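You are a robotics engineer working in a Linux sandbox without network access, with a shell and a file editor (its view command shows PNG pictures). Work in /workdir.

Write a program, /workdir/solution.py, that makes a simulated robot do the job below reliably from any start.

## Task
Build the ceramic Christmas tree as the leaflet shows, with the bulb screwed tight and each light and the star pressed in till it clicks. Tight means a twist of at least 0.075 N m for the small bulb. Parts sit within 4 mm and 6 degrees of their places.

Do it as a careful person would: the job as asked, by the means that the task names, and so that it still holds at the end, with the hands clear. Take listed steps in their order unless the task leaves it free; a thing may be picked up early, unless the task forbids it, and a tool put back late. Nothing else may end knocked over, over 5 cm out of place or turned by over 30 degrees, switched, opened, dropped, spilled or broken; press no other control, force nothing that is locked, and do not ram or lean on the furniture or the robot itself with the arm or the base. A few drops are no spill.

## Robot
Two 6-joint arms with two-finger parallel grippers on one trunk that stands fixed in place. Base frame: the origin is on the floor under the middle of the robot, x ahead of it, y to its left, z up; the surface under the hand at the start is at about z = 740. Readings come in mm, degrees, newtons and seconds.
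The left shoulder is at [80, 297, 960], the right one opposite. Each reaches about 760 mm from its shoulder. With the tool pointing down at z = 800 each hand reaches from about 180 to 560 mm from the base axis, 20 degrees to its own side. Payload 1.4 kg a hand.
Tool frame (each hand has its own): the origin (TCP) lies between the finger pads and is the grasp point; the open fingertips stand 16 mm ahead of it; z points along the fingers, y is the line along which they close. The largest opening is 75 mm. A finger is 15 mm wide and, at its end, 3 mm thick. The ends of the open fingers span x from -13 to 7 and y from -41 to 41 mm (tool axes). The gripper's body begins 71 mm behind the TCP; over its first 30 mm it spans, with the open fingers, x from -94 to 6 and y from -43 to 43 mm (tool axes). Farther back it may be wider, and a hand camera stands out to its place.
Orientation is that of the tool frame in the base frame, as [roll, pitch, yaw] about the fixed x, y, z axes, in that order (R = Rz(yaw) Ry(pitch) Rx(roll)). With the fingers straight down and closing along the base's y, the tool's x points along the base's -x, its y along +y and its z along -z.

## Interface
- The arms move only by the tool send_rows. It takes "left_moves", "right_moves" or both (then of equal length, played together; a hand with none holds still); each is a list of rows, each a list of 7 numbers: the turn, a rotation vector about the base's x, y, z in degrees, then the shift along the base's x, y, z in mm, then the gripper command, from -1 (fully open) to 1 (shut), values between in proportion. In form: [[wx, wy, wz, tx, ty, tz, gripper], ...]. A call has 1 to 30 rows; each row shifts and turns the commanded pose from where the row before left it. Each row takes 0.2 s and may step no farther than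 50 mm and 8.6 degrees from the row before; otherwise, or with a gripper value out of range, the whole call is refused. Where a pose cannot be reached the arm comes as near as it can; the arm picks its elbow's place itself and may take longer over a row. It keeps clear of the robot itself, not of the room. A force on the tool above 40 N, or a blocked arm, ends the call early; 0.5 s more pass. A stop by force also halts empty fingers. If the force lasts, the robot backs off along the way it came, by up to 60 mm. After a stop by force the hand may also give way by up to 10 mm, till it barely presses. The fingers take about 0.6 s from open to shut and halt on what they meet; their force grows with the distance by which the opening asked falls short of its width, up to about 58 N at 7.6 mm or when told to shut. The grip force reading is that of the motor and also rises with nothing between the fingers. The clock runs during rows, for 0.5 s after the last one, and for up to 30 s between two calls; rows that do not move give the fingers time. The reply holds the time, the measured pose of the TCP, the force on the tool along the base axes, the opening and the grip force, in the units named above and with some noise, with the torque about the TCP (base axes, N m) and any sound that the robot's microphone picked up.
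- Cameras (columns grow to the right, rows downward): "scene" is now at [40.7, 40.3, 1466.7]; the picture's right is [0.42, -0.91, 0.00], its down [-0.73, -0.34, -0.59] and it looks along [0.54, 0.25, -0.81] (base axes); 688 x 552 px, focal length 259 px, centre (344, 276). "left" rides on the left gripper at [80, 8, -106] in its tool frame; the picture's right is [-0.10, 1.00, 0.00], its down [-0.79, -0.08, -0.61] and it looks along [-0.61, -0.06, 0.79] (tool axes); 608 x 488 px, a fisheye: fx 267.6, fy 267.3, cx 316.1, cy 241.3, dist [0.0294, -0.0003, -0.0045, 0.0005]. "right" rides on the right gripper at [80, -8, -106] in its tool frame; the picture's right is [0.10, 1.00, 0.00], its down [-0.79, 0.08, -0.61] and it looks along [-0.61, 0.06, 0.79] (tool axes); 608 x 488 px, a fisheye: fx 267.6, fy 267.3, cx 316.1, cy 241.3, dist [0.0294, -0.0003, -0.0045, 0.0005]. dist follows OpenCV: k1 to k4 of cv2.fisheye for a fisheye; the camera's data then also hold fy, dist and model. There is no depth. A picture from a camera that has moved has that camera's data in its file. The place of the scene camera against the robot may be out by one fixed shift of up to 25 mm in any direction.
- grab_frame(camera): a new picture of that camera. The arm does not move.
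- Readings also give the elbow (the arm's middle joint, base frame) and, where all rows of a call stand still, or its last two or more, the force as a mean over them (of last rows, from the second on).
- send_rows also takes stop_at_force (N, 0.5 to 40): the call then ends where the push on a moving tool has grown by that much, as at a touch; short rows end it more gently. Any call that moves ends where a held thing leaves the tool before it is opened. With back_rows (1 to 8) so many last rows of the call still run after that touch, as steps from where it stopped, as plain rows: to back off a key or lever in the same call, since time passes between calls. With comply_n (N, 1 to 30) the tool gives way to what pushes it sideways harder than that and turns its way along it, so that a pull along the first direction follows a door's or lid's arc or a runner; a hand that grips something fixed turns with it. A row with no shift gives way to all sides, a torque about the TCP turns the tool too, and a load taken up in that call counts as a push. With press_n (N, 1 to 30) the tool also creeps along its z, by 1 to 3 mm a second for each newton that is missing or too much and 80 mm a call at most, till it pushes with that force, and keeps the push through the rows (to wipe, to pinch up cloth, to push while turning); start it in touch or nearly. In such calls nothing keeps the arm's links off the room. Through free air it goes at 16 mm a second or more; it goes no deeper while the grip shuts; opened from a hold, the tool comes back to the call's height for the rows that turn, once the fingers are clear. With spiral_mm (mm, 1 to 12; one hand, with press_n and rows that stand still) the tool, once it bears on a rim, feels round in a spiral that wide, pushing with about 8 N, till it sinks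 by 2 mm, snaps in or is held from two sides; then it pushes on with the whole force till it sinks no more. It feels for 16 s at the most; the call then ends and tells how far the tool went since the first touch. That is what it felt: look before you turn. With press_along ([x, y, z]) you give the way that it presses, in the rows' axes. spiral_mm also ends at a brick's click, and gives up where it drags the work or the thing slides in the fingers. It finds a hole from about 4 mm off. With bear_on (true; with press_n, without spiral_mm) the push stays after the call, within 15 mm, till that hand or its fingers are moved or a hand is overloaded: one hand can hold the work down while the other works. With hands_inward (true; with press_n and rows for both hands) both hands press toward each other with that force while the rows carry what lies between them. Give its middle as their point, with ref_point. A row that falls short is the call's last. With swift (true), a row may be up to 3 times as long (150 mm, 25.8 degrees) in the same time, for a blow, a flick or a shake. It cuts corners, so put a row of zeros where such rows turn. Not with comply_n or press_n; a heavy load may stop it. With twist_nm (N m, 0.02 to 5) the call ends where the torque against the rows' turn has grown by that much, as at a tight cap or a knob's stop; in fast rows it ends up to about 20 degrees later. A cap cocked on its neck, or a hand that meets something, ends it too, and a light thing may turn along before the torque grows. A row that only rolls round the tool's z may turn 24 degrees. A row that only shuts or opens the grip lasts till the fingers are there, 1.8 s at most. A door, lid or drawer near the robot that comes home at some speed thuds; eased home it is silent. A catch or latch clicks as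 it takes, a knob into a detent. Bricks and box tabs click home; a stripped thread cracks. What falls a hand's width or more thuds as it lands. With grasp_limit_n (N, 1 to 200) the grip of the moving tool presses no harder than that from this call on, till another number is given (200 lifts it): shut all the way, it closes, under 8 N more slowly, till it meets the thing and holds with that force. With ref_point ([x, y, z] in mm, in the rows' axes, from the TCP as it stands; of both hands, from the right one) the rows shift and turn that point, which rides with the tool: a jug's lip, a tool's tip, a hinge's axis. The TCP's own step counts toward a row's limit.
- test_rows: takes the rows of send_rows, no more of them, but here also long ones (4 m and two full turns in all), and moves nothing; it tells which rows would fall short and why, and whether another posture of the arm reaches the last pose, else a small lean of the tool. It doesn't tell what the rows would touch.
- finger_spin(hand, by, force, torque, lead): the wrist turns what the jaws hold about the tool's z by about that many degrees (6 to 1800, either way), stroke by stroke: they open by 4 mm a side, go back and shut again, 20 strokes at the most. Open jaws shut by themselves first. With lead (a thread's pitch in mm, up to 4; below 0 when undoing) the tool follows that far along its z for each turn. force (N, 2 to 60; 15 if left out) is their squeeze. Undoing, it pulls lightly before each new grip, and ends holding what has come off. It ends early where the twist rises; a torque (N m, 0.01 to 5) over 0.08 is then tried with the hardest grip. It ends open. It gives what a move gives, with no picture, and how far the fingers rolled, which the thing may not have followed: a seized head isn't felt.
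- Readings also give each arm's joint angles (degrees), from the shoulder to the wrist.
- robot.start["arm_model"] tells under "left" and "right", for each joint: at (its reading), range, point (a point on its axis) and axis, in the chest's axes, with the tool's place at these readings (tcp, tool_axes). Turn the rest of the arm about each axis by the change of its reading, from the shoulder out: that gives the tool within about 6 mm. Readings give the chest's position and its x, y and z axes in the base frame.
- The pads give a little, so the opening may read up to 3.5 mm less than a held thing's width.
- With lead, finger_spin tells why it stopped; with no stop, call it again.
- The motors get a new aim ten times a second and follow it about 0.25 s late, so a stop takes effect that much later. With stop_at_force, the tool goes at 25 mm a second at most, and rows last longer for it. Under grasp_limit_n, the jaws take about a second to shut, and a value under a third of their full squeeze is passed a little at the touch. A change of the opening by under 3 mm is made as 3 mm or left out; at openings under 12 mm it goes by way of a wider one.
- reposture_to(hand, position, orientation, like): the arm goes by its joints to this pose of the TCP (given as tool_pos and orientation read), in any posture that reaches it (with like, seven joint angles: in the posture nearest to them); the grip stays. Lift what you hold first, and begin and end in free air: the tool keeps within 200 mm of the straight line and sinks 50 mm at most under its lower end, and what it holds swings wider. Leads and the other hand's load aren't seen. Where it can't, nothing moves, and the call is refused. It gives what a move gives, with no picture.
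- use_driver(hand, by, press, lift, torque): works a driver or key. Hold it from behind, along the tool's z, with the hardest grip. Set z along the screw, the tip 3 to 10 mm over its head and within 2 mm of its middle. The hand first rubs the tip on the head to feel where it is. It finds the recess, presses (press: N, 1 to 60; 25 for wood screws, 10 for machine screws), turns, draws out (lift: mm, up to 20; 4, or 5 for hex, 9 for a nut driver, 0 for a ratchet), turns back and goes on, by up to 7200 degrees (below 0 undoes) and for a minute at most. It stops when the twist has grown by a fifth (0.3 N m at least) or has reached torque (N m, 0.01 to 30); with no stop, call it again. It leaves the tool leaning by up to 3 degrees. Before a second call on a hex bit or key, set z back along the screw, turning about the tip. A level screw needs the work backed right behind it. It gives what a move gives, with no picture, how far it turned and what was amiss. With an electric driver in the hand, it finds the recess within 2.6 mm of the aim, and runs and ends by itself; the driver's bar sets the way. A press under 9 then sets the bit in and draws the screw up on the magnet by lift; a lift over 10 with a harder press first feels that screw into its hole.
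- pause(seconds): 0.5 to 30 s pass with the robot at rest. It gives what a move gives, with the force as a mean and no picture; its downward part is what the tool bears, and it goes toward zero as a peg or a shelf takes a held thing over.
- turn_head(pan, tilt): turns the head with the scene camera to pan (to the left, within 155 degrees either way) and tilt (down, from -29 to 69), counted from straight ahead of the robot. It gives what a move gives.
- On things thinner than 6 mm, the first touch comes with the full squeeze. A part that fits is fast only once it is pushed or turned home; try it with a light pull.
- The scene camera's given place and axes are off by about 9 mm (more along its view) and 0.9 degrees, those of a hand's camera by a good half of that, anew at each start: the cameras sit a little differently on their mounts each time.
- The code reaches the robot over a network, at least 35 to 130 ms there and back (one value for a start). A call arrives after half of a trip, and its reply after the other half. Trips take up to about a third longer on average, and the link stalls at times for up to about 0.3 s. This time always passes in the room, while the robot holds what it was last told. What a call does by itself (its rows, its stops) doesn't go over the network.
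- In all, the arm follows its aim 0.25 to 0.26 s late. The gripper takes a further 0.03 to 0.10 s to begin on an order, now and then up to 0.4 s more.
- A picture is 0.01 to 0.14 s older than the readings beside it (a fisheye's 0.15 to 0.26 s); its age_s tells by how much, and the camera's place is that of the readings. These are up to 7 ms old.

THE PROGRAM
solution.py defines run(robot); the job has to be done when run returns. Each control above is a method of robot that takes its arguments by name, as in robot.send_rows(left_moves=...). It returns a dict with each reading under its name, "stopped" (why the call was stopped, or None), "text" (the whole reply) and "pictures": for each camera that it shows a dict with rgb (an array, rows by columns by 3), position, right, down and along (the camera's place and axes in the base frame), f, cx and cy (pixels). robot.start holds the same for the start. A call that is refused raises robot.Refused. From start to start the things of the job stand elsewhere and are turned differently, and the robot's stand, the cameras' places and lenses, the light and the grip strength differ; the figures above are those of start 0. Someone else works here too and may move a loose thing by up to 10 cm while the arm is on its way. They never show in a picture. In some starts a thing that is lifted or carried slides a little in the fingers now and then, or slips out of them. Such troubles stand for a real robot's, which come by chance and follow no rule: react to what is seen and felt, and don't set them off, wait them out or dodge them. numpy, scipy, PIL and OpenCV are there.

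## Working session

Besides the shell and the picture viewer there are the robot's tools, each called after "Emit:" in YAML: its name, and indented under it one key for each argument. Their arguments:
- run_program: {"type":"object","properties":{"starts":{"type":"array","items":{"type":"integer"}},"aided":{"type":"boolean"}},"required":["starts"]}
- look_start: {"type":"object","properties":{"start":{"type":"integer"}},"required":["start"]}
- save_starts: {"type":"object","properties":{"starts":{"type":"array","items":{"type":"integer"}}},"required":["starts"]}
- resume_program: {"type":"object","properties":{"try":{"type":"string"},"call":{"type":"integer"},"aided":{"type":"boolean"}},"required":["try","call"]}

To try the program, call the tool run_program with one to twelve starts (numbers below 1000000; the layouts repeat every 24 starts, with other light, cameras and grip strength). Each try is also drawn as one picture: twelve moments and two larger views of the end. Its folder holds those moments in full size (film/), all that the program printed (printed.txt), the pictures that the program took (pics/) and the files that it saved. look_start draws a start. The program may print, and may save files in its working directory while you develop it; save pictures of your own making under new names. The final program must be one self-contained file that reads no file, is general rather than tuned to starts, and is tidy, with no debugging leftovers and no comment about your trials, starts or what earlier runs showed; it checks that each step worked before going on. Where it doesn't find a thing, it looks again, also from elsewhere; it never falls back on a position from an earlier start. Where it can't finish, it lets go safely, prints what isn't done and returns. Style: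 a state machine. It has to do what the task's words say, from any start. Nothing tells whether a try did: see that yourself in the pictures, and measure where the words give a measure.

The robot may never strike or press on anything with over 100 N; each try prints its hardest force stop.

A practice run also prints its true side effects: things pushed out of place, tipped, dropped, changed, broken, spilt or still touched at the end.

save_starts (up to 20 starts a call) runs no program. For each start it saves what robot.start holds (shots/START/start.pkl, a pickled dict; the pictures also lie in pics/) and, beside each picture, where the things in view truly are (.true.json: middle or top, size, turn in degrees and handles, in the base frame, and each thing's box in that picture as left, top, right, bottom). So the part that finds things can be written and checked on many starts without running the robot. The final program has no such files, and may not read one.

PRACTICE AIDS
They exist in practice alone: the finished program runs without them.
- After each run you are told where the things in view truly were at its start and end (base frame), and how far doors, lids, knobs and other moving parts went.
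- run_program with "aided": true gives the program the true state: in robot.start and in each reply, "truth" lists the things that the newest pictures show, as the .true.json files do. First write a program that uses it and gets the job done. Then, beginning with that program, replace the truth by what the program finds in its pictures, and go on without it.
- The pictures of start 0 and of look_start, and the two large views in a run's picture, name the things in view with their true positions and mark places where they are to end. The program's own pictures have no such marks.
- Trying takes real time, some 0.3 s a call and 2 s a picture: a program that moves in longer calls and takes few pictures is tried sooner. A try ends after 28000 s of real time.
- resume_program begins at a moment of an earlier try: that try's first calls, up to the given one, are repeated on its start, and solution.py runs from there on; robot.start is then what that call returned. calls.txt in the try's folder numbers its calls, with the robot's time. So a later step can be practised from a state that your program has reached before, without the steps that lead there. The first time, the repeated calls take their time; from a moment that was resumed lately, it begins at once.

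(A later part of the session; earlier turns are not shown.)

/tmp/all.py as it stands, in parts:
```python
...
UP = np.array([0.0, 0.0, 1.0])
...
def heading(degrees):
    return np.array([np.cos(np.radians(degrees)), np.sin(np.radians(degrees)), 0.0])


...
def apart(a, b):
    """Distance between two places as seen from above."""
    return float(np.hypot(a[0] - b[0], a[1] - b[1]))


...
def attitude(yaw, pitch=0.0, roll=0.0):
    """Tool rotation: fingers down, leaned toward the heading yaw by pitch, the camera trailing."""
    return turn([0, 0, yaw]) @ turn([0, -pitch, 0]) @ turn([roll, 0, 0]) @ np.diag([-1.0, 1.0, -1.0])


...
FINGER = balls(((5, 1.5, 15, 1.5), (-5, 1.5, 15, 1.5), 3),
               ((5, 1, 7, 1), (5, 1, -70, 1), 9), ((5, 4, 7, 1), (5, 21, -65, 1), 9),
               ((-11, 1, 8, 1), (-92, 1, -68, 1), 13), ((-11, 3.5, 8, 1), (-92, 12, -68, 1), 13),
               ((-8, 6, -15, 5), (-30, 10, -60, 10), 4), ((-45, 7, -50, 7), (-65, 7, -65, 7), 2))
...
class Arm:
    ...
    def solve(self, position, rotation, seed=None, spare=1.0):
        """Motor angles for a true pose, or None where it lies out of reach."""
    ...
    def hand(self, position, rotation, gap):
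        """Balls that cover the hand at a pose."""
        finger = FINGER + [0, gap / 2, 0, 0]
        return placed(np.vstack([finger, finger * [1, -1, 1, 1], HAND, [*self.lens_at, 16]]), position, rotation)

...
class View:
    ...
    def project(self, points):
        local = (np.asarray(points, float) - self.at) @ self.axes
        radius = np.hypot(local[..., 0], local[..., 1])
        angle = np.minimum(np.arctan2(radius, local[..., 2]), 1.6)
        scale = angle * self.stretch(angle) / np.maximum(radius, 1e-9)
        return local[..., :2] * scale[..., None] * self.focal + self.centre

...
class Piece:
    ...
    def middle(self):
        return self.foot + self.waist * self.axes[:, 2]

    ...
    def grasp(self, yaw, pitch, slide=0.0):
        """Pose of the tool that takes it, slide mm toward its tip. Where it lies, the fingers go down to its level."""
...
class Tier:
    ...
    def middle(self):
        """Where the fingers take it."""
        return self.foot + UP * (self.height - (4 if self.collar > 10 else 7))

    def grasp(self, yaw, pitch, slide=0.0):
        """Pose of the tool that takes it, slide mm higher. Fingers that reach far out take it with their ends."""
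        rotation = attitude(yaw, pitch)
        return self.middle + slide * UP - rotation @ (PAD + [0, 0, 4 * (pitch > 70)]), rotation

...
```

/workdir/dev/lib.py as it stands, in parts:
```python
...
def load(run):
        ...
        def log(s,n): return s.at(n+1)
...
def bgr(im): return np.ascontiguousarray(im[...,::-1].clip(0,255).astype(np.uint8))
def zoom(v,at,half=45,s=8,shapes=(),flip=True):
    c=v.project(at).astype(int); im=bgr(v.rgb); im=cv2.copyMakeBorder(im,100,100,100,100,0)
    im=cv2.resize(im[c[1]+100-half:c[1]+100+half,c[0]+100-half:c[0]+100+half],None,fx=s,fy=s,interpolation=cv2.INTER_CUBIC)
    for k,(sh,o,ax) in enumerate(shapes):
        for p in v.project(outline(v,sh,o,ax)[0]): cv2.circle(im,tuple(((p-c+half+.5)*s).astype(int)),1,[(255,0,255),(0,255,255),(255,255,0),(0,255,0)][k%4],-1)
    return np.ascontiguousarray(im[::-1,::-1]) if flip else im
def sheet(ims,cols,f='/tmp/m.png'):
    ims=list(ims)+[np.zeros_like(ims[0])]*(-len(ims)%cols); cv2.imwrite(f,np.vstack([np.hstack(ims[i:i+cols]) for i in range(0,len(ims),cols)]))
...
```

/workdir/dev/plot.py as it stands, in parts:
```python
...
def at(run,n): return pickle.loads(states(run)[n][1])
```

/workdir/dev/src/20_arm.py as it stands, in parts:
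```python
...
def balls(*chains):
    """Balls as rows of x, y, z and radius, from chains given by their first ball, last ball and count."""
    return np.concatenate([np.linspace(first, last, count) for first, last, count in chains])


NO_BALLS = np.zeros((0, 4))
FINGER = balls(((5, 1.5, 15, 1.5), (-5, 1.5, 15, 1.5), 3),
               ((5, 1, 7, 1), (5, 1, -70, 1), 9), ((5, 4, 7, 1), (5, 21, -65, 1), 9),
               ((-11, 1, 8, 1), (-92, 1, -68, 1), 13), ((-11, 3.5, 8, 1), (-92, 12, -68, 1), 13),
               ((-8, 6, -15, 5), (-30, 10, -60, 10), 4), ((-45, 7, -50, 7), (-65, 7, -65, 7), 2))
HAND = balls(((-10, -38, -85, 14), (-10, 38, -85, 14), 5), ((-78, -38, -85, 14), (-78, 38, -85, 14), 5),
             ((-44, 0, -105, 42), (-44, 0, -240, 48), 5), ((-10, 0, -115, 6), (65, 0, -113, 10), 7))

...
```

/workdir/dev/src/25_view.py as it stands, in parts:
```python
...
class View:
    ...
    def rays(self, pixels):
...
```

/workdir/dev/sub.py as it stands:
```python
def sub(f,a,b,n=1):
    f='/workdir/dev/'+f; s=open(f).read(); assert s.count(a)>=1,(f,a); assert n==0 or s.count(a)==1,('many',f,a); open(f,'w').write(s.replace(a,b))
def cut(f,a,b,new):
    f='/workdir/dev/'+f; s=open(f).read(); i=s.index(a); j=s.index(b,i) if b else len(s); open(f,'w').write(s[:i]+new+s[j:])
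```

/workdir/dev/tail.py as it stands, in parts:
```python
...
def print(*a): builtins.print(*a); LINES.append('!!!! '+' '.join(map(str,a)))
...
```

```bash
cd /workdir/dev; cat > t.py <<'E'
from plot import *
import re
def A(s): return np.array(s.split(),float)
R=[]
for d in sorted(glob.glob('/workdir/runs/046*')):
    first=False
    for l in open(d+'/log.txt'):
        if ' take ' in l and ' right ' in l: kind=l.split()[2]; pitch=l.split()[-2]; pick=None; z=float(l.split(']')[0].split()[-1])
        m=re.match(r' *(\d+) +descend r at \[(.*?)\] err \[(.*?)\] F \[(.*?)\]',l)
        if m and pick is None: pick=(A(m.group(3))[2],A(m.group(4))[2]); first=True
        m=re.match(r' *(\d+) +jaws r 0 -> (\S+)',l)
        if m: gap=m.group(2)
        m=re.match(r' *(\d+) +offset miss .*?\|.*?\| \w \[(.*?)\]',l)
        if m and first: first=False; R.append((d[-3:],m.group(1),kind[:3],pitch,z,*pick,float(gap),A(m.group(2))[2]))
for run in sorted({r[0] for r in R}):
    print(run,' '.join('%s%s:%.0f/%.0f/%.1f'%(r[2][0],'*' if r[3]=='-25' else '',r[5],r[6],r[8]) for r in R if r[0]==run and r[2] in('red','yel','blu')))
b,V,S=load('046_start173'); v=[V[i] for i,e in enumerate(V.entries) if e['n']<339][-1]; print(v.n)
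cv2.imwrite('/tmp/m.png',bgr(v.rgb)[::-1,::-1])
E
python3 t.py;  awk '$1>=326 && $1<=341' ../runs/046_start173/log.txt | cut -c1-180
```

```text
 326   lift l gap 10.5 F [ 1.1 -0.6 -0.7]
 328   descend l at [395.2 -94.4 776.5] err [-1.9  2.8 -0.8] F [-1.1  1.1  3.4]
 329   jaws l 28.7 -> 28.6 (0 N) F [-1.9  1.7 -0.2]
 330  take red light [395.4 -95.2 764.2] right 101 -35 28.7
 333   jaws r 50 -> 49.6 (0 N) F [-0.8  0.6 -0.4]
 336   again red light True [391.6 -93.4 764.2] d [-3.8  1.8  0. ] yaw 100.8 -0.6 [([398.0, -92.0, 765.0], -170.0, 90, [759.0, 771.0])]
 337   jaws r 28.7 -> 28.6 (0 N) F [-0.6 -0.7  0.5]
 338   descend r at [389.9 -84.4 775.1] err [-1.  -2.6  5.5] F [ 1.   1.9 10.6]
 340   jaws r 0 -> 9.9 (60 N) F [-0.8 -1.7  0.3]
 341   lift r gap 9.9 F [ 0.   0.2 -0.1]Traceback (most recent call last):
  File "/workdir/dev/t.py", line 8, in <module>
    if ' take ' in l and ' right ' in l: kind=l.split()[2]; pitch=l.split()[-2]; pick=None; z=float(l.split(']')[0].split()[-1])
                                                                                              ~~~~~^^^^^^^^^^^^^^^^^^^^^^^^^^^^^
ValueError: could not convert string to float: 'degrees)'
```

View /tmp/m.png

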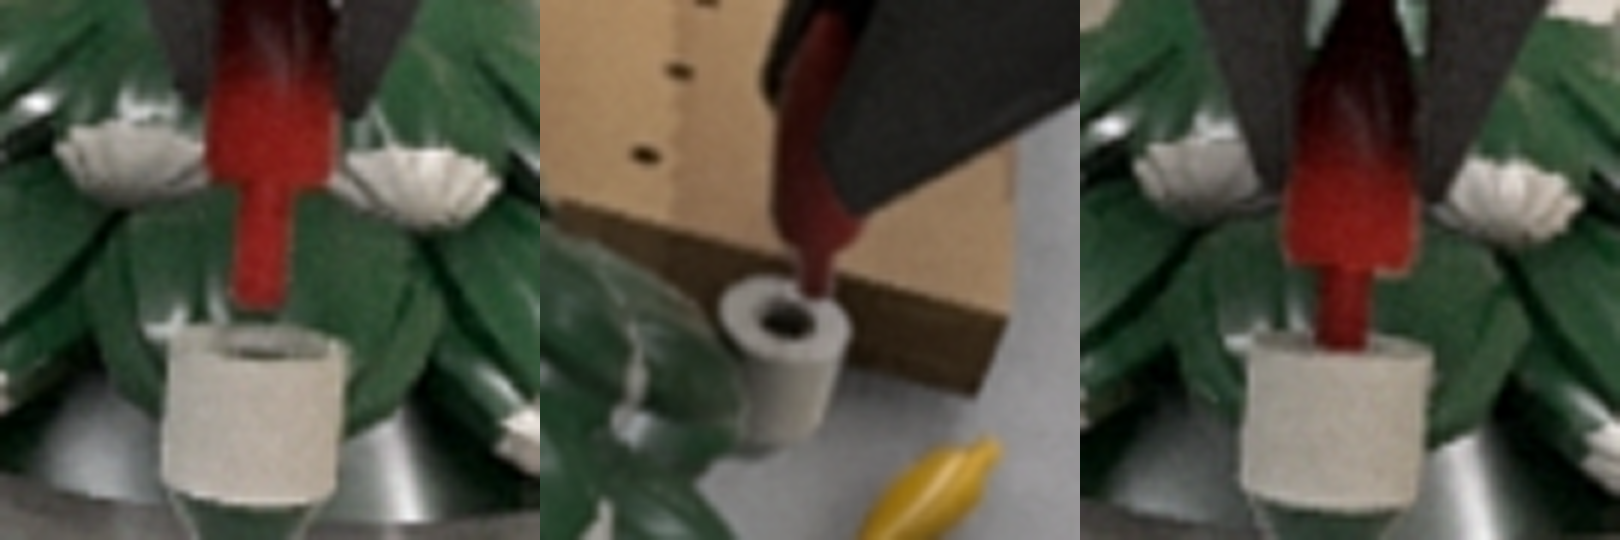

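```bash
cd /workdir/dev; sed -i "s/if ' take ' in l and ' right ' in l: kind/if re.match(r' *\\\\d+  take ',l) and ' right ' in l: kind/" t.py; python3 t.py; grep -h " take " ../runs/046*/log.txt | grep TEXT | cut -c1-260 | head -5
```

```text
168 r:2/1/-1.7 r:1/6/-1.5 r*:0/2/-1.4 r:1/2/0.3 r:1/1/-0.3 r:1/3/-4.3 y:5/11/0.8 y:1/3/-0.4 y:0/5/-0.8 y:1/2/-1.8 y:0/4/-0.5 b*:1/4/-1.3 b*:1/2/-0.6 b*:0/7/-3.7 b*:0/7/-2.0
173 r:1/4/-2.5 r:1/2/-0.4 r:6/11/-5.4
175 r*:1/4/-0.6 r*:1/6/-2.6 r*:1/4/-1.7 r:1/4/-2.9 r*:1/4/-0.2 r*:1/3/-2.2 y:1/4/-3.4 y:2/5/-2.3 y:1/3/-2.5 y:1/3/-2.6 y:2/5/-3.5 b*:1/3/-5.9 b*:1/7/-2.8 b*:1/5/-0.2 b*:1/1/-0.7
177 r*:1/4/-2.0 r*:0/8/0.6 r*:1/0/1.8 r:1/1/-1.5 r:0/4/-1.2 r:0/5/-0.6 y:1/6/-0.9 y:-0/5/-0.8 y:0/4/-1.8 y:-0/5/-1.3 y:-0/7/-0.3 b*:0/4/-2.4
178 r:0/1/0.7 r*:-0/0/-0.3 r:0/1/0.3 r:-0/4/-1.5 r:-1/1/0.5 r:-0/3/0.1 y*:-1/1/0.5 y:0/1/-0.9 y:-1/3/0.2 y:-0/2/-1.8
179 r*:0/5/-0.7 r*:2/6/0.3 r:2/4/-1.4 r:1/2/-2.2 r:2/4/-0.2 r:1/6/0.1 y*:2/3/-1.7 y:1/3/-1.7 y:2/5/-2.8 y:2/1/-2.9
180 r:0/3/-2.7 r:0/3/-0.5 r:0/2/-0.3 r*:-1/4/0.2 r:0/3/-0.5 r:1/1/-1.7 y:0/1/1.5 y:0/4/-0.4 y:0/2/-2.2 y:-0/1/-2.1 y:1/1/-0.1 y:1/0/-0.6 b*:-0/5/0.6 b*:0/3/0.5
184 r*:1/5/-1.6 r:0/3/-1.7 r:0/3/-2.8 r:0/5/-1.3 r:0/5/-2.7 r:0/2/-1.4 y*:0/6/-2.3 y*:1/8/-3.0 y:1/6/-3.8 y:1/6/-1.9 y:1/6/-1.8 b*:-0/2/-1.1 b*:1/4/-0.7 b*:0/6/-1.5 b*:1/4/-2.7
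186 r*:1/-0/-1.0 r:1/3/-1.2 r:0/2/-0.1 r:1/2/-0.6 r:1/2/-1.0 r:1/4/-1.0 y:1/3/-0.6 y:2/4/-0.6 y*:0/6/-0.8 y:1/3/-1.6 y:1/4/-3.5 b*:1/5/-1.4 b*:1/6/-2.2 b*:1/6/-2.4 b*:1/9/-1.3
187 
189 r:3/10/0.3 r:0/5/-0.1 r:0/4/-2.1 r*:1/9/0.1 r:0/5/-2.1 r*:2/3/0.6 y:1/2/-0.4 y:1/3/-1.8 y:1/4/-0.8 y:1/0/-0.7 y:0/5/-2.3 b*:1/0/0.1 b*:1/3/-0.2 b*:0/3/0.0 b*:1/3/-1.1
191 r:0/2/-3.5
337
1029    TEXT right hand out of reach, approached as far as the arm can: row 1 (row 1: the arm can't take that pose from this posture; short by 0.0 mm and 4.0 degrees)
```

View /tmp/m.png

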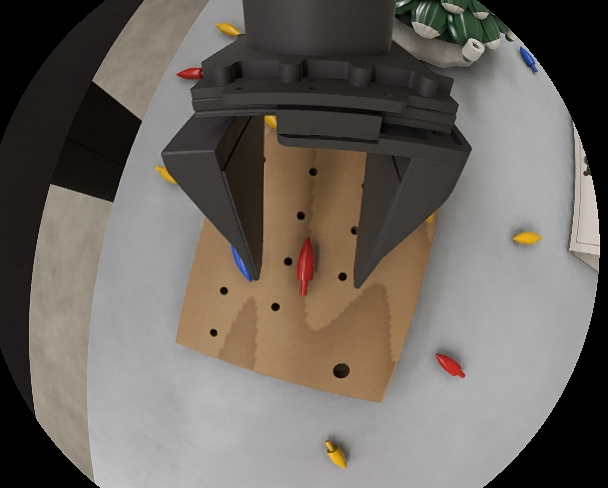

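```bash
cd /workdir/dev; cat > t.py <<'E'
from plot import *
b,V,S=load('046_start173'); v=V.at(337)
print([(t['name'][:8],t['centre'],t['yaw'],t['foot_top_z']) for t in v.e['truth']])
k=max(k for k in S if k!='end' and k<337); b=pickle.loads(S[k][1]); print([(p.kind,p.middle.round()) for p in b.scene.pieces])
R=attitude(100.8,-35); p=np.array([389.9,-84.4,775.1])+[6.4,1.4,0]
for t in v.e['truth']:
    l=R.T@(np.array(t['centre'])-p)
    if np.linalg.norm(l)<160: print(t['name'],l.round())
print(b.right.solve(p,R))
E
python3 t.py
```

```text
[('tree bas', [459.0, 202.0, 763.0], -104.0, [740.0, 787.0]), ('large tr', [460.0, 201.0, 811.0], -129.0, [775.0, 847.0]), ('middle t', [353.0, 595.0, 773.0], -42.0, [740.0, 806.0]), ('small tr', [667.0, 548.0, 781.0], -130.0, [740.0, 822.0]), ('small bu', [459.0, 202.0, 802.0], -131.0, [776.0, 827.0]), ('red peg ', [307.0, 187.0, 746.0], 140.0, [740.0, 752.0]), ('red peg ', [373.0, 215.0, 808.0], 166.0, [788.0, 828.0]), ('red peg ', [404.0, 133.0, 808.0], -97.0, [788.0, 828.0]), ('red peg ', [542.0, -142.0, 746.0], 157.0, [740.0, 752.0]), ('red peg ', [398.0, -92.0, 765.0], -170.0, [759.0, 771.0]), ('red peg ', [245.0, 58.0, 746.0], -175.0, [740.0, 752.0]), ('yellow p', [473.0, -250.0, 746.0], -46.0, [740.0, 752.0]), ('yellow p', [344.0, 11.0, 765.0], 47.0, [756.0, 774.0]), ('yellow p', [593.0, -15.0, 746.0], -163.0, [740.0, 752.0]), ('yellow p', [258.0, 123.0, 746.0], -114.0, [739.0, 753.0]), ('yellow p', [266.0, -48.0, 746.0], -102.0, [739.0, 753.0])]
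[('star', array([459., -25., 784.])), ('yellow', array([ 468., -250.,  746.])), ('blue', array([356., 118., 746.])), ('red', array([317., 122., 746.])), ('yellow', array([264., -48., 746.])), ('yellow', array([338.,  11., 764.])), ('yellow', array([587., -16., 746.])), ('blue', array([348., -96., 764.])), ('red', array([ 537., -143.,  746.])), ('red', array([240.,  58., 746.])), ('blue', array([289.,  62., 746.])), ('yellow', array([248., 123., 746.])), ('red', array([299., 186., 746.])), ('blue', array([598., 222., 746.]))]
red peg light [  53. -132.   73.]
red peg light [ 2.  0. 14.]
yellow peg light [-89.  34. -50.]
yellow peg light [-65. 121. -10.]
[ 47.87  68.03  59.27  74.72 117.26 -43.43]
```

```bash
cd /workdir/dev; cat > t.py <<'E'
from plot import *
b,V,S=load('046_start173'); last=None
for e in V.entries:
    y=[(t['centre'],t['yaw']) for t in e['truth'] if 'yellow' in t['name'] and apart(t['centre'],[344,11])<30]
    if y and y!=last: print(e['n'],y); last=y
ims=[]
v=V.log(353); ims.append(zoom(v,np.array([396,133,815]),60,4))
v=V.log(354); ims.append(zoom(v,np.array([396,133,815]),60,4))
v=[V[i] for i,e in enumerate(V.entries) if 425<e['n']<433][-1]; print(v.n); ims.append(zoom(v,np.array([396,133,815]),60,4))
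sheet(ims,3)
E
python3 t.py; awk '$1>=316 && $1<=329' ../runs/046_start173/log.txt | cut -c1-180
```

```text
99 [([343.0, 11.0, 765.0], 48.0)]
151 [([344.0, 11.0, 765.0], 48.0)]
295 [([344.0, 11.0, 765.0], 47.0)]
346 [([346.0, 10.0, 765.0], 45.0)]
425 [([353.0, 16.0, 765.0], 48.0)]
444 [([351.0, 14.0, 765.0], 48.0)]
472 [([351.0, 15.0, 765.0], 48.0)]
491 [([350.0, 15.0, 765.0], 47.0)]
522 [([350.0, 16.0, 765.0], 48.0)]
541 [([349.0, 16.0, 765.0], 47.0)]
572 [([350.0, 17.0, 765.0], 48.0)]
430
 316   drive l [0. 0. 0.] 0 at [447.9 205.5 841.5] F [ 0.9 -1.  -2.1] [([460.0, 201.0, 811.0], -129.0, 0, [775.0, 847.0])]
 317   jaws l 75 -> 74.6 (0 N) F [ 1.9 -0.2 -0.6]
 318 == choose t 724.1 real 1214
 318 == light t 724.1 real 1214
 318  take red light [316.9 121.7 745.9] left 314 10 28.7
 322   again red light True [316.5 124.6 745.9] d [-0.3  3.   0. ] yaw 134.2 0.3 [([323.0, 124.0, 746.0], 134.0, 90, [740.0, 752.0])]
 323   jaws l 28.7 -> 28.6 (0 N) F [-0.6 -0.4 -0.1]
 324   descend l at [316.  125.2 757.1] err [ 0.5  0.7 -0.1] F [-0.7  1.2  0.2]
 325   jaws l 0 -> 10.4 (60 N) F [-0.5  0.2  0.6]
 326   lift l gap 10.5 F [ 1.1 -0.6 -0.7]
 328   descend l at [395.2 -94.4 776.5] err [-1.9  2.8 -0.8] F [-1.1  1.1  3.4]
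 329   jaws l 28.7 -> 28.6 (0 N) F [-1.9  1.7 -0.2]
```

View /tmp/m.png

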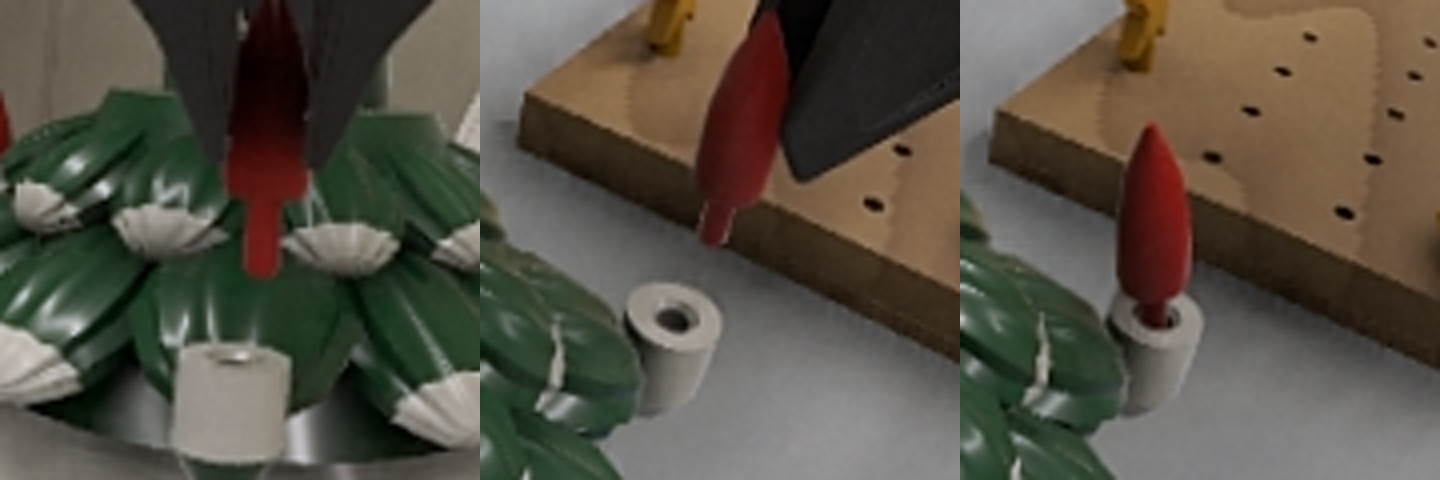

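```bash
cd /workdir/dev; cat > t.py <<'E'
from plot import *
b,V,S=load('046_start173'); n=V.log(353); f=V.log(354)
p,R=n.tool_at,n.tool_axes
end=p+R@np.array([0,0,16]); h=b.right.hand(p,R,10)
s=3; im=cv2.resize(bgr(f.rgb),None,fx=s,fy=s,interpolation=cv2.INTER_CUBIC); im=(255*(im/255.)**0.6).astype(np.uint8)
for r in h[:2*len(FINGER)+10]:
    c=(f.project(r[:3])+.5)*s; rad=r[3]*267*s/np.linalg.norm(r[:3]-f.at); cv2.circle(im,tuple(c.astype(int)),max(int(rad),1),(0,255,255),1)
c=((f.project(p+R@[-40,0,-30])+.5)*s).astype(int)
cv2.imwrite('/tmp/m.png',im[max(c[1]-330,0):c[1]+330,max(c[0]-400,0):c[0]+400][::-1,::-1])
E
python3 t.py
```

```text
(no output)
```

View /tmp/m.png

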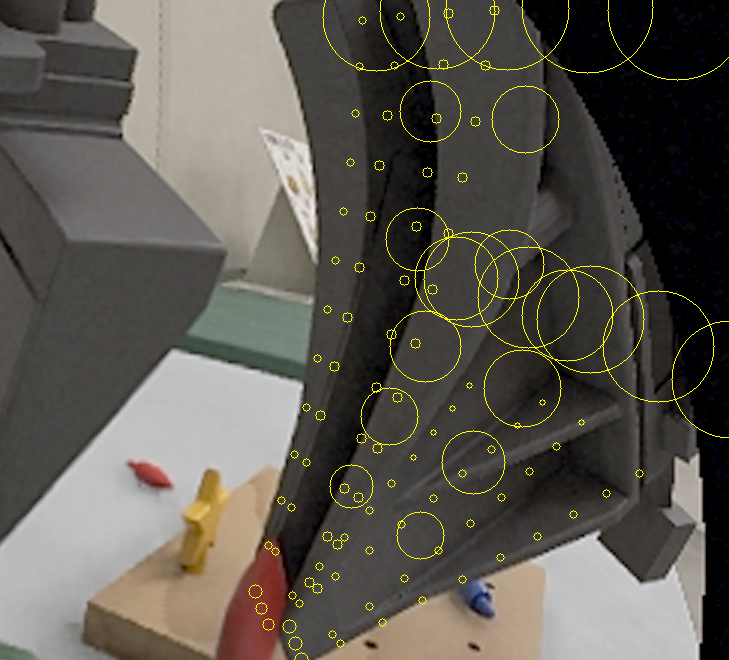

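```bash
cd /workdir/dev; cat >> t.py <<'E'
H,W=im[max(c[1]-330,0):c[1]+330,max(c[0]-400,0):c[0]+400].shape[:2]
import inspect
def back(px,y):
    u=(max(c[0]-400,0)+W-1-px[0])/s-.5; v=(max(c[1]-330,0)+H-1-px[1])/s-.5
    d=f.rays(np.array([[u,v]]))[0]; o=R.T@(f.at-p); d=R.T@d; return o+d*(y-o[1])/d[1]
print(R.T@(f.at-p))
sg=np.sign((R.T@(f.at-p))[1])
print('far finger outer'); 
for px in [(268,535),(290,450),(308,370),(316,280),(313,200),(300,120),(275,15)]: print(back(px,-sg*5).round(),back(px,-sg*12).round())
print('far finger inner')
for px in [(285,520),(330,400),(358,290),(367,200),(362,110),(340,15)]: print(back(px,-sg*5).round())
print('near finger inner')
for px in [(290,600),(350,465),(400,350),(428,260),(436,180),(432,90),(412,10)]: print(back(px,sg*5).round())
E
grep -n "def " src/25_view.py; python3 t.py
```

```text
8:    def __init__(self, picture, arm):
20:    def place(self, calibration=None):
27:    def stretch(self, angle):
31:    def project(self, points):
38:    def rays(self, pixels):
47:    def on_level(self, pixels, z):
51:    def sample(self, points):
56:    def plan(self, middle, reach, step):
63:def white_balance(view):
72:def disc(radius, step, inner=0.0, sector=None):
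83:def peaks(score, points, least, apart):
[-121.48  110.34   48.99]
far finger outer
[-16.  -5.   8.] [-10. -12.   6.]
[-30.  -5.  -2.] [-24. -12.  -5.]
[-41.  -5. -11.] [-36. -12. -15.]
[-55.  -5. -20.] [-51. -12. -24.]
[-67.  -5. -25.] [-64. -12. -30.]
[-80.  -5. -30.] [-77. -12. -35.]
[-97.  -5. -35.] [-95. -12. -40.]
far finger inner
[-17.  -5.   4.]
[-33.  -5. -14.]
[-48.  -5. -27.]
[-61.  -5. -36.]
[-75.  -5. -43.]
[-91.  -5. -48.]
near finger inner
[-9.  5. 12.]
[-27.   5.  -8.]
[-40.   5. -25.]
[-51.   5. -37.]
[-62.   5. -45.]
[-75.   5. -52.]
[-88.   5. -55.]
```

```bash
cd /workdir/dev; python3 - <<'E'
from sub import *
cut('src/20_arm.py','FINGER = ','HAND = ','''FINGER = balls(((5, 1.5, 15, 1.5), (-5, 1.5, 15, 1.5), 3),
               ((5, 1, 7, 1), (5, 1, -70, 1), 9), ((5, 4, 7, 1), (5, 21, -65, 1), 9),
               ((-11, 1, 8, 1), (-60, 1, -39, 1), 8), ((-11, 3.5, 8, 1), (-60, 9, -39, 1), 8),
               ((-68, 1, -44, 1), (-93, 1, -53, 1), 4), ((-68, 10, -44, 1), (-93, 13, -53, 1), 4),
               ((-8, 6, -15, 5), (-30, 10, -60, 10), 4), ((-45, 7, -50, 7), (-87, 7, -63, 7), 4))
''')
E
cd /workdir/runs;  awk '$1>=735 && $1<=810 || /!!!!/' 046_start177/log.txt | grep -v -E "reset|offset|descend r" | head -32 | cut -c1-170 | tr -s ' '; echo; grep -B14 -m1 '!!!!' 046_start187/log.txt | cut -c1-170 | tr -s ' '
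```

```text
 735 lift r gap 10.3 F [ 0.2 0.7 -0.8]
 736 take small tier [472.5 99. 959.1] left -39 25 53.6
 738 again small tier True [472.1 94.9 956.2] d [-0.3 -4.1 -2.9] yaw -38.2 1.1 [([474.0, 103.0, 926.0], -37.0, 0, [885.0, 967.0])]
 739 jaws l 53.6 -> 53.8 (0 N) F [ 0.4 -0.5 0.1]
 740 descend l at [468.8 97.5 965.3] err [-0.6 1. 0.9] F [ 1.9 -0.5 -0.4]
 741 jaws l 0 -> 18.2 (60 N) F [ 0.2 -0.2 0.2]
 743 drive l [0. 0. 0.] 9 at [471. 94.9 955. ] F [ 2. 0.6 13.1] [([475.0, 103.0, 926.0], -55.0, 1, [884.0, 968.0])]
 744 drive l [0. 0. 0.] 20 at [467.9 96.3 951.3] F [ 1.4 2. 20.9] [([475.0, 103.0, 926.0], -54.0, 1, [884.0, 968.0])]
 755 drive r [ 0.5 0.6 -9. ] 3 at [435.8 73.6 900.3] F [-1.6 -1.4 4.9] [([636.0, 8.0, 746.0], 102.0, 90, [740.0, 752.0])]
 756 depth 5.2 ['w [ 0.2 -0.3 0.1] 0.97']
 757 TEXT heard: snap
 757 drive r [ 0.7 0.8 -13. ] 16 at [430.4 70.7 885.7] F [ 2.9 2.6 17. ] [([636.0, 8.0, 746.0], 102.0, 90, [740.0, 752.0])]
 758 drive r [ 0.7 0.8 -13. ] 0 at [436.4 74. 896.4] F [-2.4 -1.9 2.4] [([636.0, 8.0, 746.0], 102.0, 90, [740.0, 752.0])]
 759 jaws r 26 -> 26.5 (0 N) F [-0.3 -0.2 1.1]
 761 drive l [0. 0. 0.] 0 at [471.4 94.1 956.7] F [1.9 1.1 4.1] [([474.0, 103.0, 926.0], -54.0, 1, [885.0, 968.0])]
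 762 jaws l 53.6 -> 54.1 (0 N) F [-0.8 0.1 0. ]
 763 == choose t 1477.8 real 3546
 763 == light t 1477.8 real 3546
 763 take blue light [554.5 -29.2 745.9] right 1 25 28.7
 765 jaws r 50 -> 50.4 (0 N) F [-0.2 -1.1 -1.1]
 767 again blue light True [554.8 -28.3 745.9] d [0.4 0.9 0. ] yaw -179.0 0.3 [([636.0, 8.0, 746.0], 102.0, 90, [740.0, 752.0])]
 768 jaws r 28.7 -> 28.3 (0 N) F [-2.7 -0.9 0.9]
 770 jaws r 0 -> 10.6 (60 N) F [-2.6 -1.3 1.4]
 771 lift r gap 10.6 F [ 0.9 0.9 -0.9]
 774 jaws r 28.7 -> 28.5 (0 N) F [ 0.1 -0.8 0.9]
 775 take blue light [ 398.4 -243.5 764.2] right -81 -25 28.7
 776 jaws r 50 -> 49.5 (0 N) F [-0.3 -0.4 -0.6]
 779 again blue light True [ 397.3 -246.7 764.2] d [-1. -3.2 0. ] yaw -80.8 -0.3 [([636.0, 8.0, 746.0], 102.0, 90, [740.0, 752.0])]
 780 jaws r 28.7 -> 28.5 (0 N) F [-0.9 0.9 0.4]
 783 jaws r 0 -> 10.6 (60 N) F [ 0.4 -0.1 3.6]
 784 lift r gap 10.6 F [0.2 0.1 0.2]
 786 take small tier [472.1 94.9 956.2] left 35 25 53.6

 129 jaws r 40 -> 39.6 (0 N) F [-0.3 -0.6 1.4]
 130 == tighten t 278.3 real 475
 135 jaws l 50 -> 49.9 (0 N) F [-2.4 1.6 -0.2]
 136 again base True [475. 95. 783.] d [ 0.7 -4.8 0. ] yaw 0.0 0.0 [([469.0, 94.0, 763.0], 164.0, 0, [740.0, 787.0])]
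 137 descend l at [475. 95. 814.] err [1. 0.8 0.7] F [-0.2 0.2 1.2]
 138 jaws l 0 -> 20.8 (13 N) F [-0.5 0.2 -0.5]
 139 TEXT fingers rolled: 360.0 | strokes: 4
 140 jaws l 50 -> 49.9 (0 N) F [ 1.9 -0.2 -0.7]
 144 jaws l 50 -> 49.9 (0 N) F [-3. 1.3 -0.7]
 145 again base True [479.8 96. 783. ] d [4.8 1. 0. ] yaw 0.0 0.0 [([474.0, 95.0, 763.0], 160.0, 0, [740.0, 787.0])]
 146 descend l at [479.8 96. 814. ] err [-0.9 -1.5 -0.1] F [-0.1 0.2 2.1]
 147 jaws l 0 -> 20.8 (13 N) F [ 2.8 -1.2 2.7]
 148 TEXT fingers rolled: 360.0 | strokes: 4
 149 jaws l 50 -> 49.8 (0 N) F [ 0. -0.8 0. ]
!!!! tighten: a pose lies out of the left arm's reach
```

```bash
cd /workdir/dev; cat > t.py <<'E'
from plot import *
b=at('046_start177',763); t=b.scene.top; L=b.left; print(b.site,b.station,t.foot,apart(t.foot,L.foot),L.limits.T)
for pitch in (15,25,35,45):
  print(pitch,[max([h for h in range(0,100,5) if L.solve(t.grasp(b.station+s,pitch)[0]+h*UP,attitude(b.station+s,pitch)) is not None],default=-1) for s in range(60,200,15)])
print(L.solve(*t.grasp(b.station+180,25)),L.solve(*t.grasp(b.station+90,25)))
b=at('046_start187',130); L=b.left; print(b.site)
for r in range(440,490,10):
    p=np.r_[L.foot[:2],814]+r*heading(-26); print(r,max([h for h in range(0,100,5) if L.solve(p+h*UP,attitude(-26)) is not None],default=-1))
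E
python3 t.py; cd ../runs; grep -B12 '!!!!' 046_start184/log.txt | cut -c1-190 | tr -s ' ' | tail -22;  grep -B6 '!!!!' 046_start186/log.txt | cut -c1-190 | tr -s ' '
```

```text
[466.79 101.25 740.  ] -145.40033142262473 [472.11  94.85 881.24] 460.4406710549181 [[-148.  -88.    2.  -88.    2. -118.]
 [ 173.  118.  175.   88.  178.  118.]]
15 [5, 20, 30, 35, 35, 35, 30, 20, 5, -1]
25 [40, 70, 90, 95, 95, 95, 85, 65, 40, 0]
35 [75, 95, 95, 95, 95, 95, 95, 95, 70, 15]
45 [95, 95, 95, 95, 95, 95, 95, 95, 95, 20]
[ 29.53  38.28  56.06  74.49 112.63  62.65] [ 23.42  30.73  69.13  58.67  77.26 -28.58]
[475.82  96.   740.  ]
440 95
450 80
460 60
470 40
480 5
 690 jaws l 69 -> 68.4 (0 N) F [0.9 0.9 0.7]
 692 again middle tier True [454.2 207.3 892.4] d [ 3.8 -2.3 -0.1] yaw 158.6 -2.6 [([442.0, 209.0, 866.0], -128.0, 0, [833.0, 899.0])]
 693 descend l at [450.7 204.9 901.4] err [-0.2 -0.7 -0.7] F [ 0.5 -0.3 1. ]
 694 jaws l 0 -> 50.8 (53 N) F [-1.4 1.1 3.6]
!!!! light: the middle tier is not well in the fingers
 694 == recover t 1434.2 real 3188
 695 lift r gap 10.4 F [ 0.3 -0.5 -0.6]
!!!! recover: the right arm was stopped: stopped in row 7 (left hand): the held thing left the tool; the commanded pose is now the measured one
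--
1056 depth 1.6 ['d [-0.9 0.9 0.6] 0.73']
1057 drive r [ 1.4 1.6 -10.5] 0 at [449.4 204.6 969.1] F [ 0.1 0.9 -0.3] []
1058 descend r at [ 444.1 198.6 1015.1] err [ 0.1 -1. -0.6] F [1.6 2.1 0.8]
1060 offset miss [ 1.5 0.8 -3.5] mouth [451.4 208. 968.4] d [0. 0. 0.1] 0.77 | d [-0. 0. -0.1] 0.80 | y [-0. 0.1 0.1] 0.87 | y [2.7 3. 0.8] 0.85
1061 drive r [ 0.8 2.4 -9.5] 3 at [448.3 203. 964.6] F [-1.4 -1.2 0.4] []
1062 depth 2.5 ['d [-0.6 0.5 0.2] 0.74']
1063 TEXT heard: snap
1063 drive r [ 1. 2.6 -13.5] 16 at [445.1 197.8 949. ] F [ 0.4 -0.3 12.2] []
1064 drive r [ 1. 2.6 -13.5] 0 at [447.7 202.6 959.3] F [1.4 2.4 0. ] []
1065 jaws r 31.6 -> 31.6 (0 N) F [0.4 0.9 1. ]
1066 == inspect t 2116.1 real 5324
1069 jaws l 75 -> 74.8 (0 N) F [ 0.9 -0.3 1.1]
!!!! The tree is built.
 606 lift r gap 10.7 F [ 0.6 0.3 -1.4]
 608 take middle tier [467. 145.5 891.2] left 20 25 69.0
 610 jaws l 69 -> 68.6 (0 N) F [-0.2 1.1 0.1]
 612 again middle tier True [465.8 144.2 890.9] d [-1.1 -1.3 -0.3] yaw -141.4 0.8 [([460.0, 152.0, 866.0], 75.0, 0, [833.0, 899.0])]
 613 descend l at [461.9 142.8 899.9] err [-0.3 -0.1 -1.2] F [0. 0.4 1.8]
 614 jaws FAILED 
!!!! light: the left arm was stopped: stopped in row 1 (left hand): the held thing left the tool; the commanded pose is now the measured one
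```

```bash
cd /workdir/dev; cat > t.py <<'E'
from plot import *
import re,ast
def A(s): return np.array(s.split(),float)
for d in sorted(glob.glob('/workdir/runs/046*')):
    out=collections.defaultdict(list); t=None; tz=[]
    for l in open(d+'/log.txt'):
        m=re.match(r' *(\d+) +again (\w+) tier True \[(.*?)\] d.*(\[\(.*\)\])',l)
        if m: t=m.group(2); z=A(m.group(3))[2]; top=ast.literal_eval(m.group(4))[0][3][1]; dz=z-(top-(7 if t=='small' else 4))
        m=re.match(r' *(\d+) +descend l at \[(.*?)\] err \[(.*?)\] F \[(.*?)\]',l)
        if m: ez=A(m.group(3))[2]; F0=A(m.group(4))[2]
        m=re.match(r' *(\d+) +jaws l 0 -> (\S+) .*F \[(.*?)\]',l)
        if m and t: out[t].append('%.0f/%.0f%s'%(dz+ez,A(m.group(3))[2],'!%s'%m.group(2) if abs(float(m.group(2))-dict(large=49,middle=32.5,small=18)[t])>2 else '')); t=None
        if 'jaws FAILED' in l: out[t].append('%.0f/X'%(dz+ez)); t=None
    print(d[-3:],' | '.join(k[0]+' '+' '.join(v) for k,v in out.items()))
E
python3 t.py; cd ../runs;  grep -B5 -A3 '!!!! stack' 046_start189/log.txt | cut -c1-190 | tr -s ' '; grep -B12 -A6 '!!!! stack' 046_start179/log.txt | cut -c1-190 | tr -s ' '
```

```text
168 l -2/1 -1/7 -2/4 -0/5 -1/3 -1/4 -0/4 | m -1/3 -1/3 -1/6 -3/8 -2/7 -0/1 | s -1/-0 -4/4 -3/0 -3/3 -4/-1 -3/X
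173 l -3/3 -3/2 -3/6 -3/5 -5/10 -5/6 -3/4 -4/6
175 l -1/1 -3/5 -2/4 -2/4 -2/5 -3/6 -2/10 | m -2/3 -1/3 -2/4 -2/7 -3/4 -3/7 -4/7 | s -1/1 -6/1 -3/0 -3/1 -3/-0
177 l -1/6 -1/6 -2/7 -2/3 -3/3 -1/4 -1/4 | m 0/3 -2/4 -3/2 -2/2 -1/2 -4/8 | s 2/3 -3/0
178 l -3/4 -2/5 -2/5 -2/4 -1/3 -0/5 -2/2 | m -1/2 -2/2 -2/2 -3/7 -4/9 -2/1
179 l -5/7 -4/6 -3/3 -4/7 -2/6 -2/3 -3/3 | m -5/7 -3/4 -2/1 -3/3 -4/2 -3/7
180 l -5/10 -3/5 -2/2 -3/7 -5/8 -3/6 -1/3 | m -4/4 -4/7 -2/5 -3/6 -4/5 -2/3 -2/6 -2/3 | s -5/1 -8/2 -7/4 -6/-0 -6/0
184 l -2/1 -3/6 -3/6 -4/8 -2/5 -1/2 -2/6 | m -1/4 -3/9 -2/3 -3/6 -3/4!50.8 -3/4 -1/3 | s -3/5 -3/4 -7/0!20.4 -5/1 -4/2
186 l -5/5 -5/6 -2/6 -4/4 -2/5 -3/2 -4/3 | m -5/2 -3/6 -3/3 -5/X -4/4 -3/3 -2/2 | s -5/4 -6/4 -6/-0 -5/1 -5/1 -4/1
187 
189 l -2/7 -2/1 -2/4 -3/2 -2/3 -4/2 -2/5 | m -3/0!0.0 -3/6 -3/4 -3/10 -3/6 -3/4 -1/6 | s -3/1 -4/-0 -4/-1 -4/-0 -3/-0 -4/-1
191 l -1/4 -3/5 -40/10!7.2
 541 again large tier True [470.4 112.6 840.4] d [ 0.7 -0.1 -0.4] yaw 35.2 -0.4 [([469.0, 114.0, 811.0], 35.0, 0, [775.0, 847.0])]
 541 take middle tier [394.8 506.9 798.6] left 32 20 75
 543 again middle tier True [393.5 508.2 799.3] d [-1.2 1.3 0.7] yaw -26.3 0.0 [([399.0, 507.0, 773.0], -26.0, 0, [740.0, 806.0])]
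 544 descend l at [390.6 506.4 808.7] err [-0.6 -1.3 0.1] F [0.3 0.5 0.9]
 545 jaws l 0 -> 0.0 (42 N) F [-1.7 -0.1 0.2]
!!!! stack: the middle tier is not well in the fingers
 545 == recover t 1034.5 real 2118
 546 jaws r 75 -> 74.9 (0 N) F [ 0.4 1.2 -0.4]
 548 jaws l 30 -> 30.0 (0 N) F [-1. -0.8 0.4]
 467 again large tier True [415.3 125.5 841.2] d [-0.6 -0.8 0.3] yaw -19.4 0.1 [([411.0, 135.0, 811.0], -18.0, 0, [775.0, 847.0])]
 467 take middle tier [345.6 524.3 797.6] left 38 20 75
 469 again middle tier True [344.6 527.2 797.6] d [-1. 2.9 -0.1] yaw 23.5 -0.2 [([337.0, 530.0, 773.0], -48.0, 0, [740.0, 806.0])]
 470 descend l at [341.9 525.1 807. ] err [-1.7 -0.6 -1. ] F [-0.8 -0.7 0.9]
 471 jaws l 0 -> 31.3 (59 N) F [-1.4 -0.1 6.9]
 472 lift l gap 31.3 F [ 0.5 0. -2.7]
 474 descend l at [410.6 128.4 919.6] err [-0.7 0.1 -0.4] F [-0.7 -0.3 -2.3]
 475 descend l at [410.6 128.4 901.6] err [ 6.6 -3.7 8.2] F [-2.1 1.3 15.4]
 476 drive l [0. 0. 0.] 1 at [420.3 120.9 902.3] F [-0.2 0. 4.9] [([421.0, 122.0, 873.0], -119.0, 16, [821.0, 924.0])]
 477 drive l [0. 0. 0.] 3 at [419.7 120.3 902.2] F [0.5 1.9 6.8] [([421.0, 122.0, 873.0], -119.0, 16, [820.0, 925.0])]
 478 drive l [0. 0. 0.] 0 at [420.1 120.6 902.5] F [0. 0.3 3.3] [([421.0, 122.0, 873.0], -119.0, 15, [820.0, 925.0])]
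 478 stand [415.3 125.5 831.2] high 10.5
!!!! stack: the middle tier does not go down on its seat
 478 == recover t 996.4 real 2092
 479 jaws r 75 -> 74.4 (0 N) F [ 0. 0.3 -0.1]
 481 lift l gap 29.4 F [ 0. 0.2 -3.4]
 483 descend l at [340.2 524. 824. ] err [ 0.4 -1.1 0.2] F [ 0.4 0.3 -1.2]
 484 descend l at [340.2 524. 806. ] err [-0.5 -1.6 3.4] F [-3. -0.8 9.2]
 485 drive l [0. 0. 0.] 1 at [342.8 523.9 800.5] F [-0.6 0.4 3.9] [([347.0, 538.0, 773.0], -51.0, 0, [740.0, 806.0])]
```

```bash
cd /workdir/runs; awk '/== set_bulb/{c++} c==1' 046_start180/log.txt | grep -v -E "descend|reset|jaws|again" | head -42 | sed 's/mouth//' | cut -c1-175 | tr -s ' '; grep -A3 "take middle tier" 046_start189/log.txt | grep again | head -3 | cut -c1-150
```

```text
 116 == set_bulb t 250.5 real 416
 116 take bulb [ 400.9 -207.5 751. ] right 53 10 39.0
 122 lift r gap 20.7 F [ 1.3 0.5 -0.9]
 126 take bulb [ 407.4 -131.5 769.4] right -64 -35 39.0
 133 lift r gap 20.4 F [-0.4 0.1 -0.7]
 139 offset miss [ -1.1 -4.3 -18.5] [467.8 190.4 786.1] d [ 1.9 -1.9 -0.9] 1.00 | d [-0.1 0.2 -0.5] 1.00 | g [ 0.3 -0.6 -2.1] 1.00 | g [-0. 0.3 -0.8] 1.00
 142 offset miss [ 9.8 1.1 -5.2] [466. 191.6 785.1] d [-1.8 1.2 -1. ] 0.91 | d [-0.1 -0.2 0.1] 0.94 | g [0.1 0. 0.4] 0.98 | g [-5.3 -4.7 -3.4] 0.50
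 145 offset miss [-4.9 0.6 -2. ] [466.6 191.7 787.2] d [0.7 0.1 2.1] 0.93 | d [-0. 0. -0.1] 0.92 | g [-0.1 0. -0.1] 1.00 | g [-1.1 -0.3 -1.9] 0.91
 148 offset miss [-3.7 0.7 -1.7] [466.7 191.5 786.9] d [ 0.1 -0.1 -0.3] 0.99 | d [ 0. -0. 0.1] 0.91 | g [0. 0. 0.] 1.00 | g [-0.2 0.8 -1.8] 0.81
 151 offset miss [-1.6 1.3 -2.3] [465.9 192.1 787. ] d [-0.8 0.6 0.1] 0.94 | d [-0.1 -0.1 -0.1] 0.94 | g [0. 0. 0.] 1.00 | g [ 0.2 1.4 -2.1] 0.84
 154 offset miss [ 8.7 0.7 -6.6] [466.5 191.6 786.7] d [ 0.6 -0.5 -0.2] 1.00 | d [0. 0. 0.1] 0.98 | g [0. 0. 0.] 1.00 | g [-6.2 -5.6 -4.1] 0.53
 157 offset miss [-0.8 1.4 -6.2] [465.4 192.4 786.4] d [-1.1 0.8 -0.3] 1.00 | d [0. 0. 0.1] 0.98 | g [0. 0. 0.] 1.00 | g [-2.6 -1.3 -4. ] 0.69
 160 offset miss [-4.7 -0.2 -2.7] [465.7 192.4 787.1] d [0.2 0. 0.7] 0.90 | d [-0.3 -0.5 0.1] 0.91 | g [0. 0. 0.] 1.00 | g [-0.6 0.6 -2.4] 0.84
 163 offset miss [-1.5 -0.7 -2.8] [466.3 192. 787.4] d [ 0.6 -0.4 0.2] 0.90 | d [-0. -0. -0.1] 0.92 | g [0. 0. 0.] 1.00 | g [ 0.1 1.3 -2. ] 0.81
 166 offset miss [10.2 0.3 -5.9] [465.4 192.6 787.1] d [-0.8 0.6 -0.2] 0.91 | d [ 0. -0. 0.1] 1.00 | g [-0. -0. -0.1] 1.00 | g [-5.7 -4.9 -3.9] 0.44
 169 offset miss [-4. 0.1 -4.9] [465.9 192.2 787.1] d [ 0.5 -0.4 -0.1] 1.00 | d [0.1 0.1 0.1] 1.00 | g [ 0. -0. 0.1] 1.00 | g [-0.8 1.5 -4.6] 0.66
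 172 offset miss [-2.4 -1.8 -4.2] [466.5 191.6 786.7] d [ 0.5 -0.5 -0.4] 0.93 | d [-0.1 -0.1 -0.1] 0.94 | g [-0. 0. -0.1] 1.00 | g [-0. 1.5 -2.9] 0.84
!!!! set_bulb: the bulb does not find its way in
 173 == recover t 319.8 real 563
 174 lift r gap 20.4 F [ 0.2 -0.3 -0.4]
 184 == survey t 344.6 real 590
 206 == choose t 379.7 real 640
 543   again middle tier True [393.5 508.2 799.3] d [-1.2  1.3  0.7] yaw -26.3 0.0 [([399.0, 507.0, 773.0], -26.0, 0, [740.0, 806.0])]
 580   again middle tier True [427.1 526.7 799.5] d [-0.6  0.1  0.6] yaw -28.2 0.1 [([432.0, 525.0, 773.0], -28.0, 0, [740.0, 806.0])]
 601   again middle tier True [470.8 111.  892.4] d [-0.  -0.7 -0.4] yaw -94.7 -0.3 [([468.0, 107.0, 866.0], -95.0, 0, [833.0, 899.0])]
```

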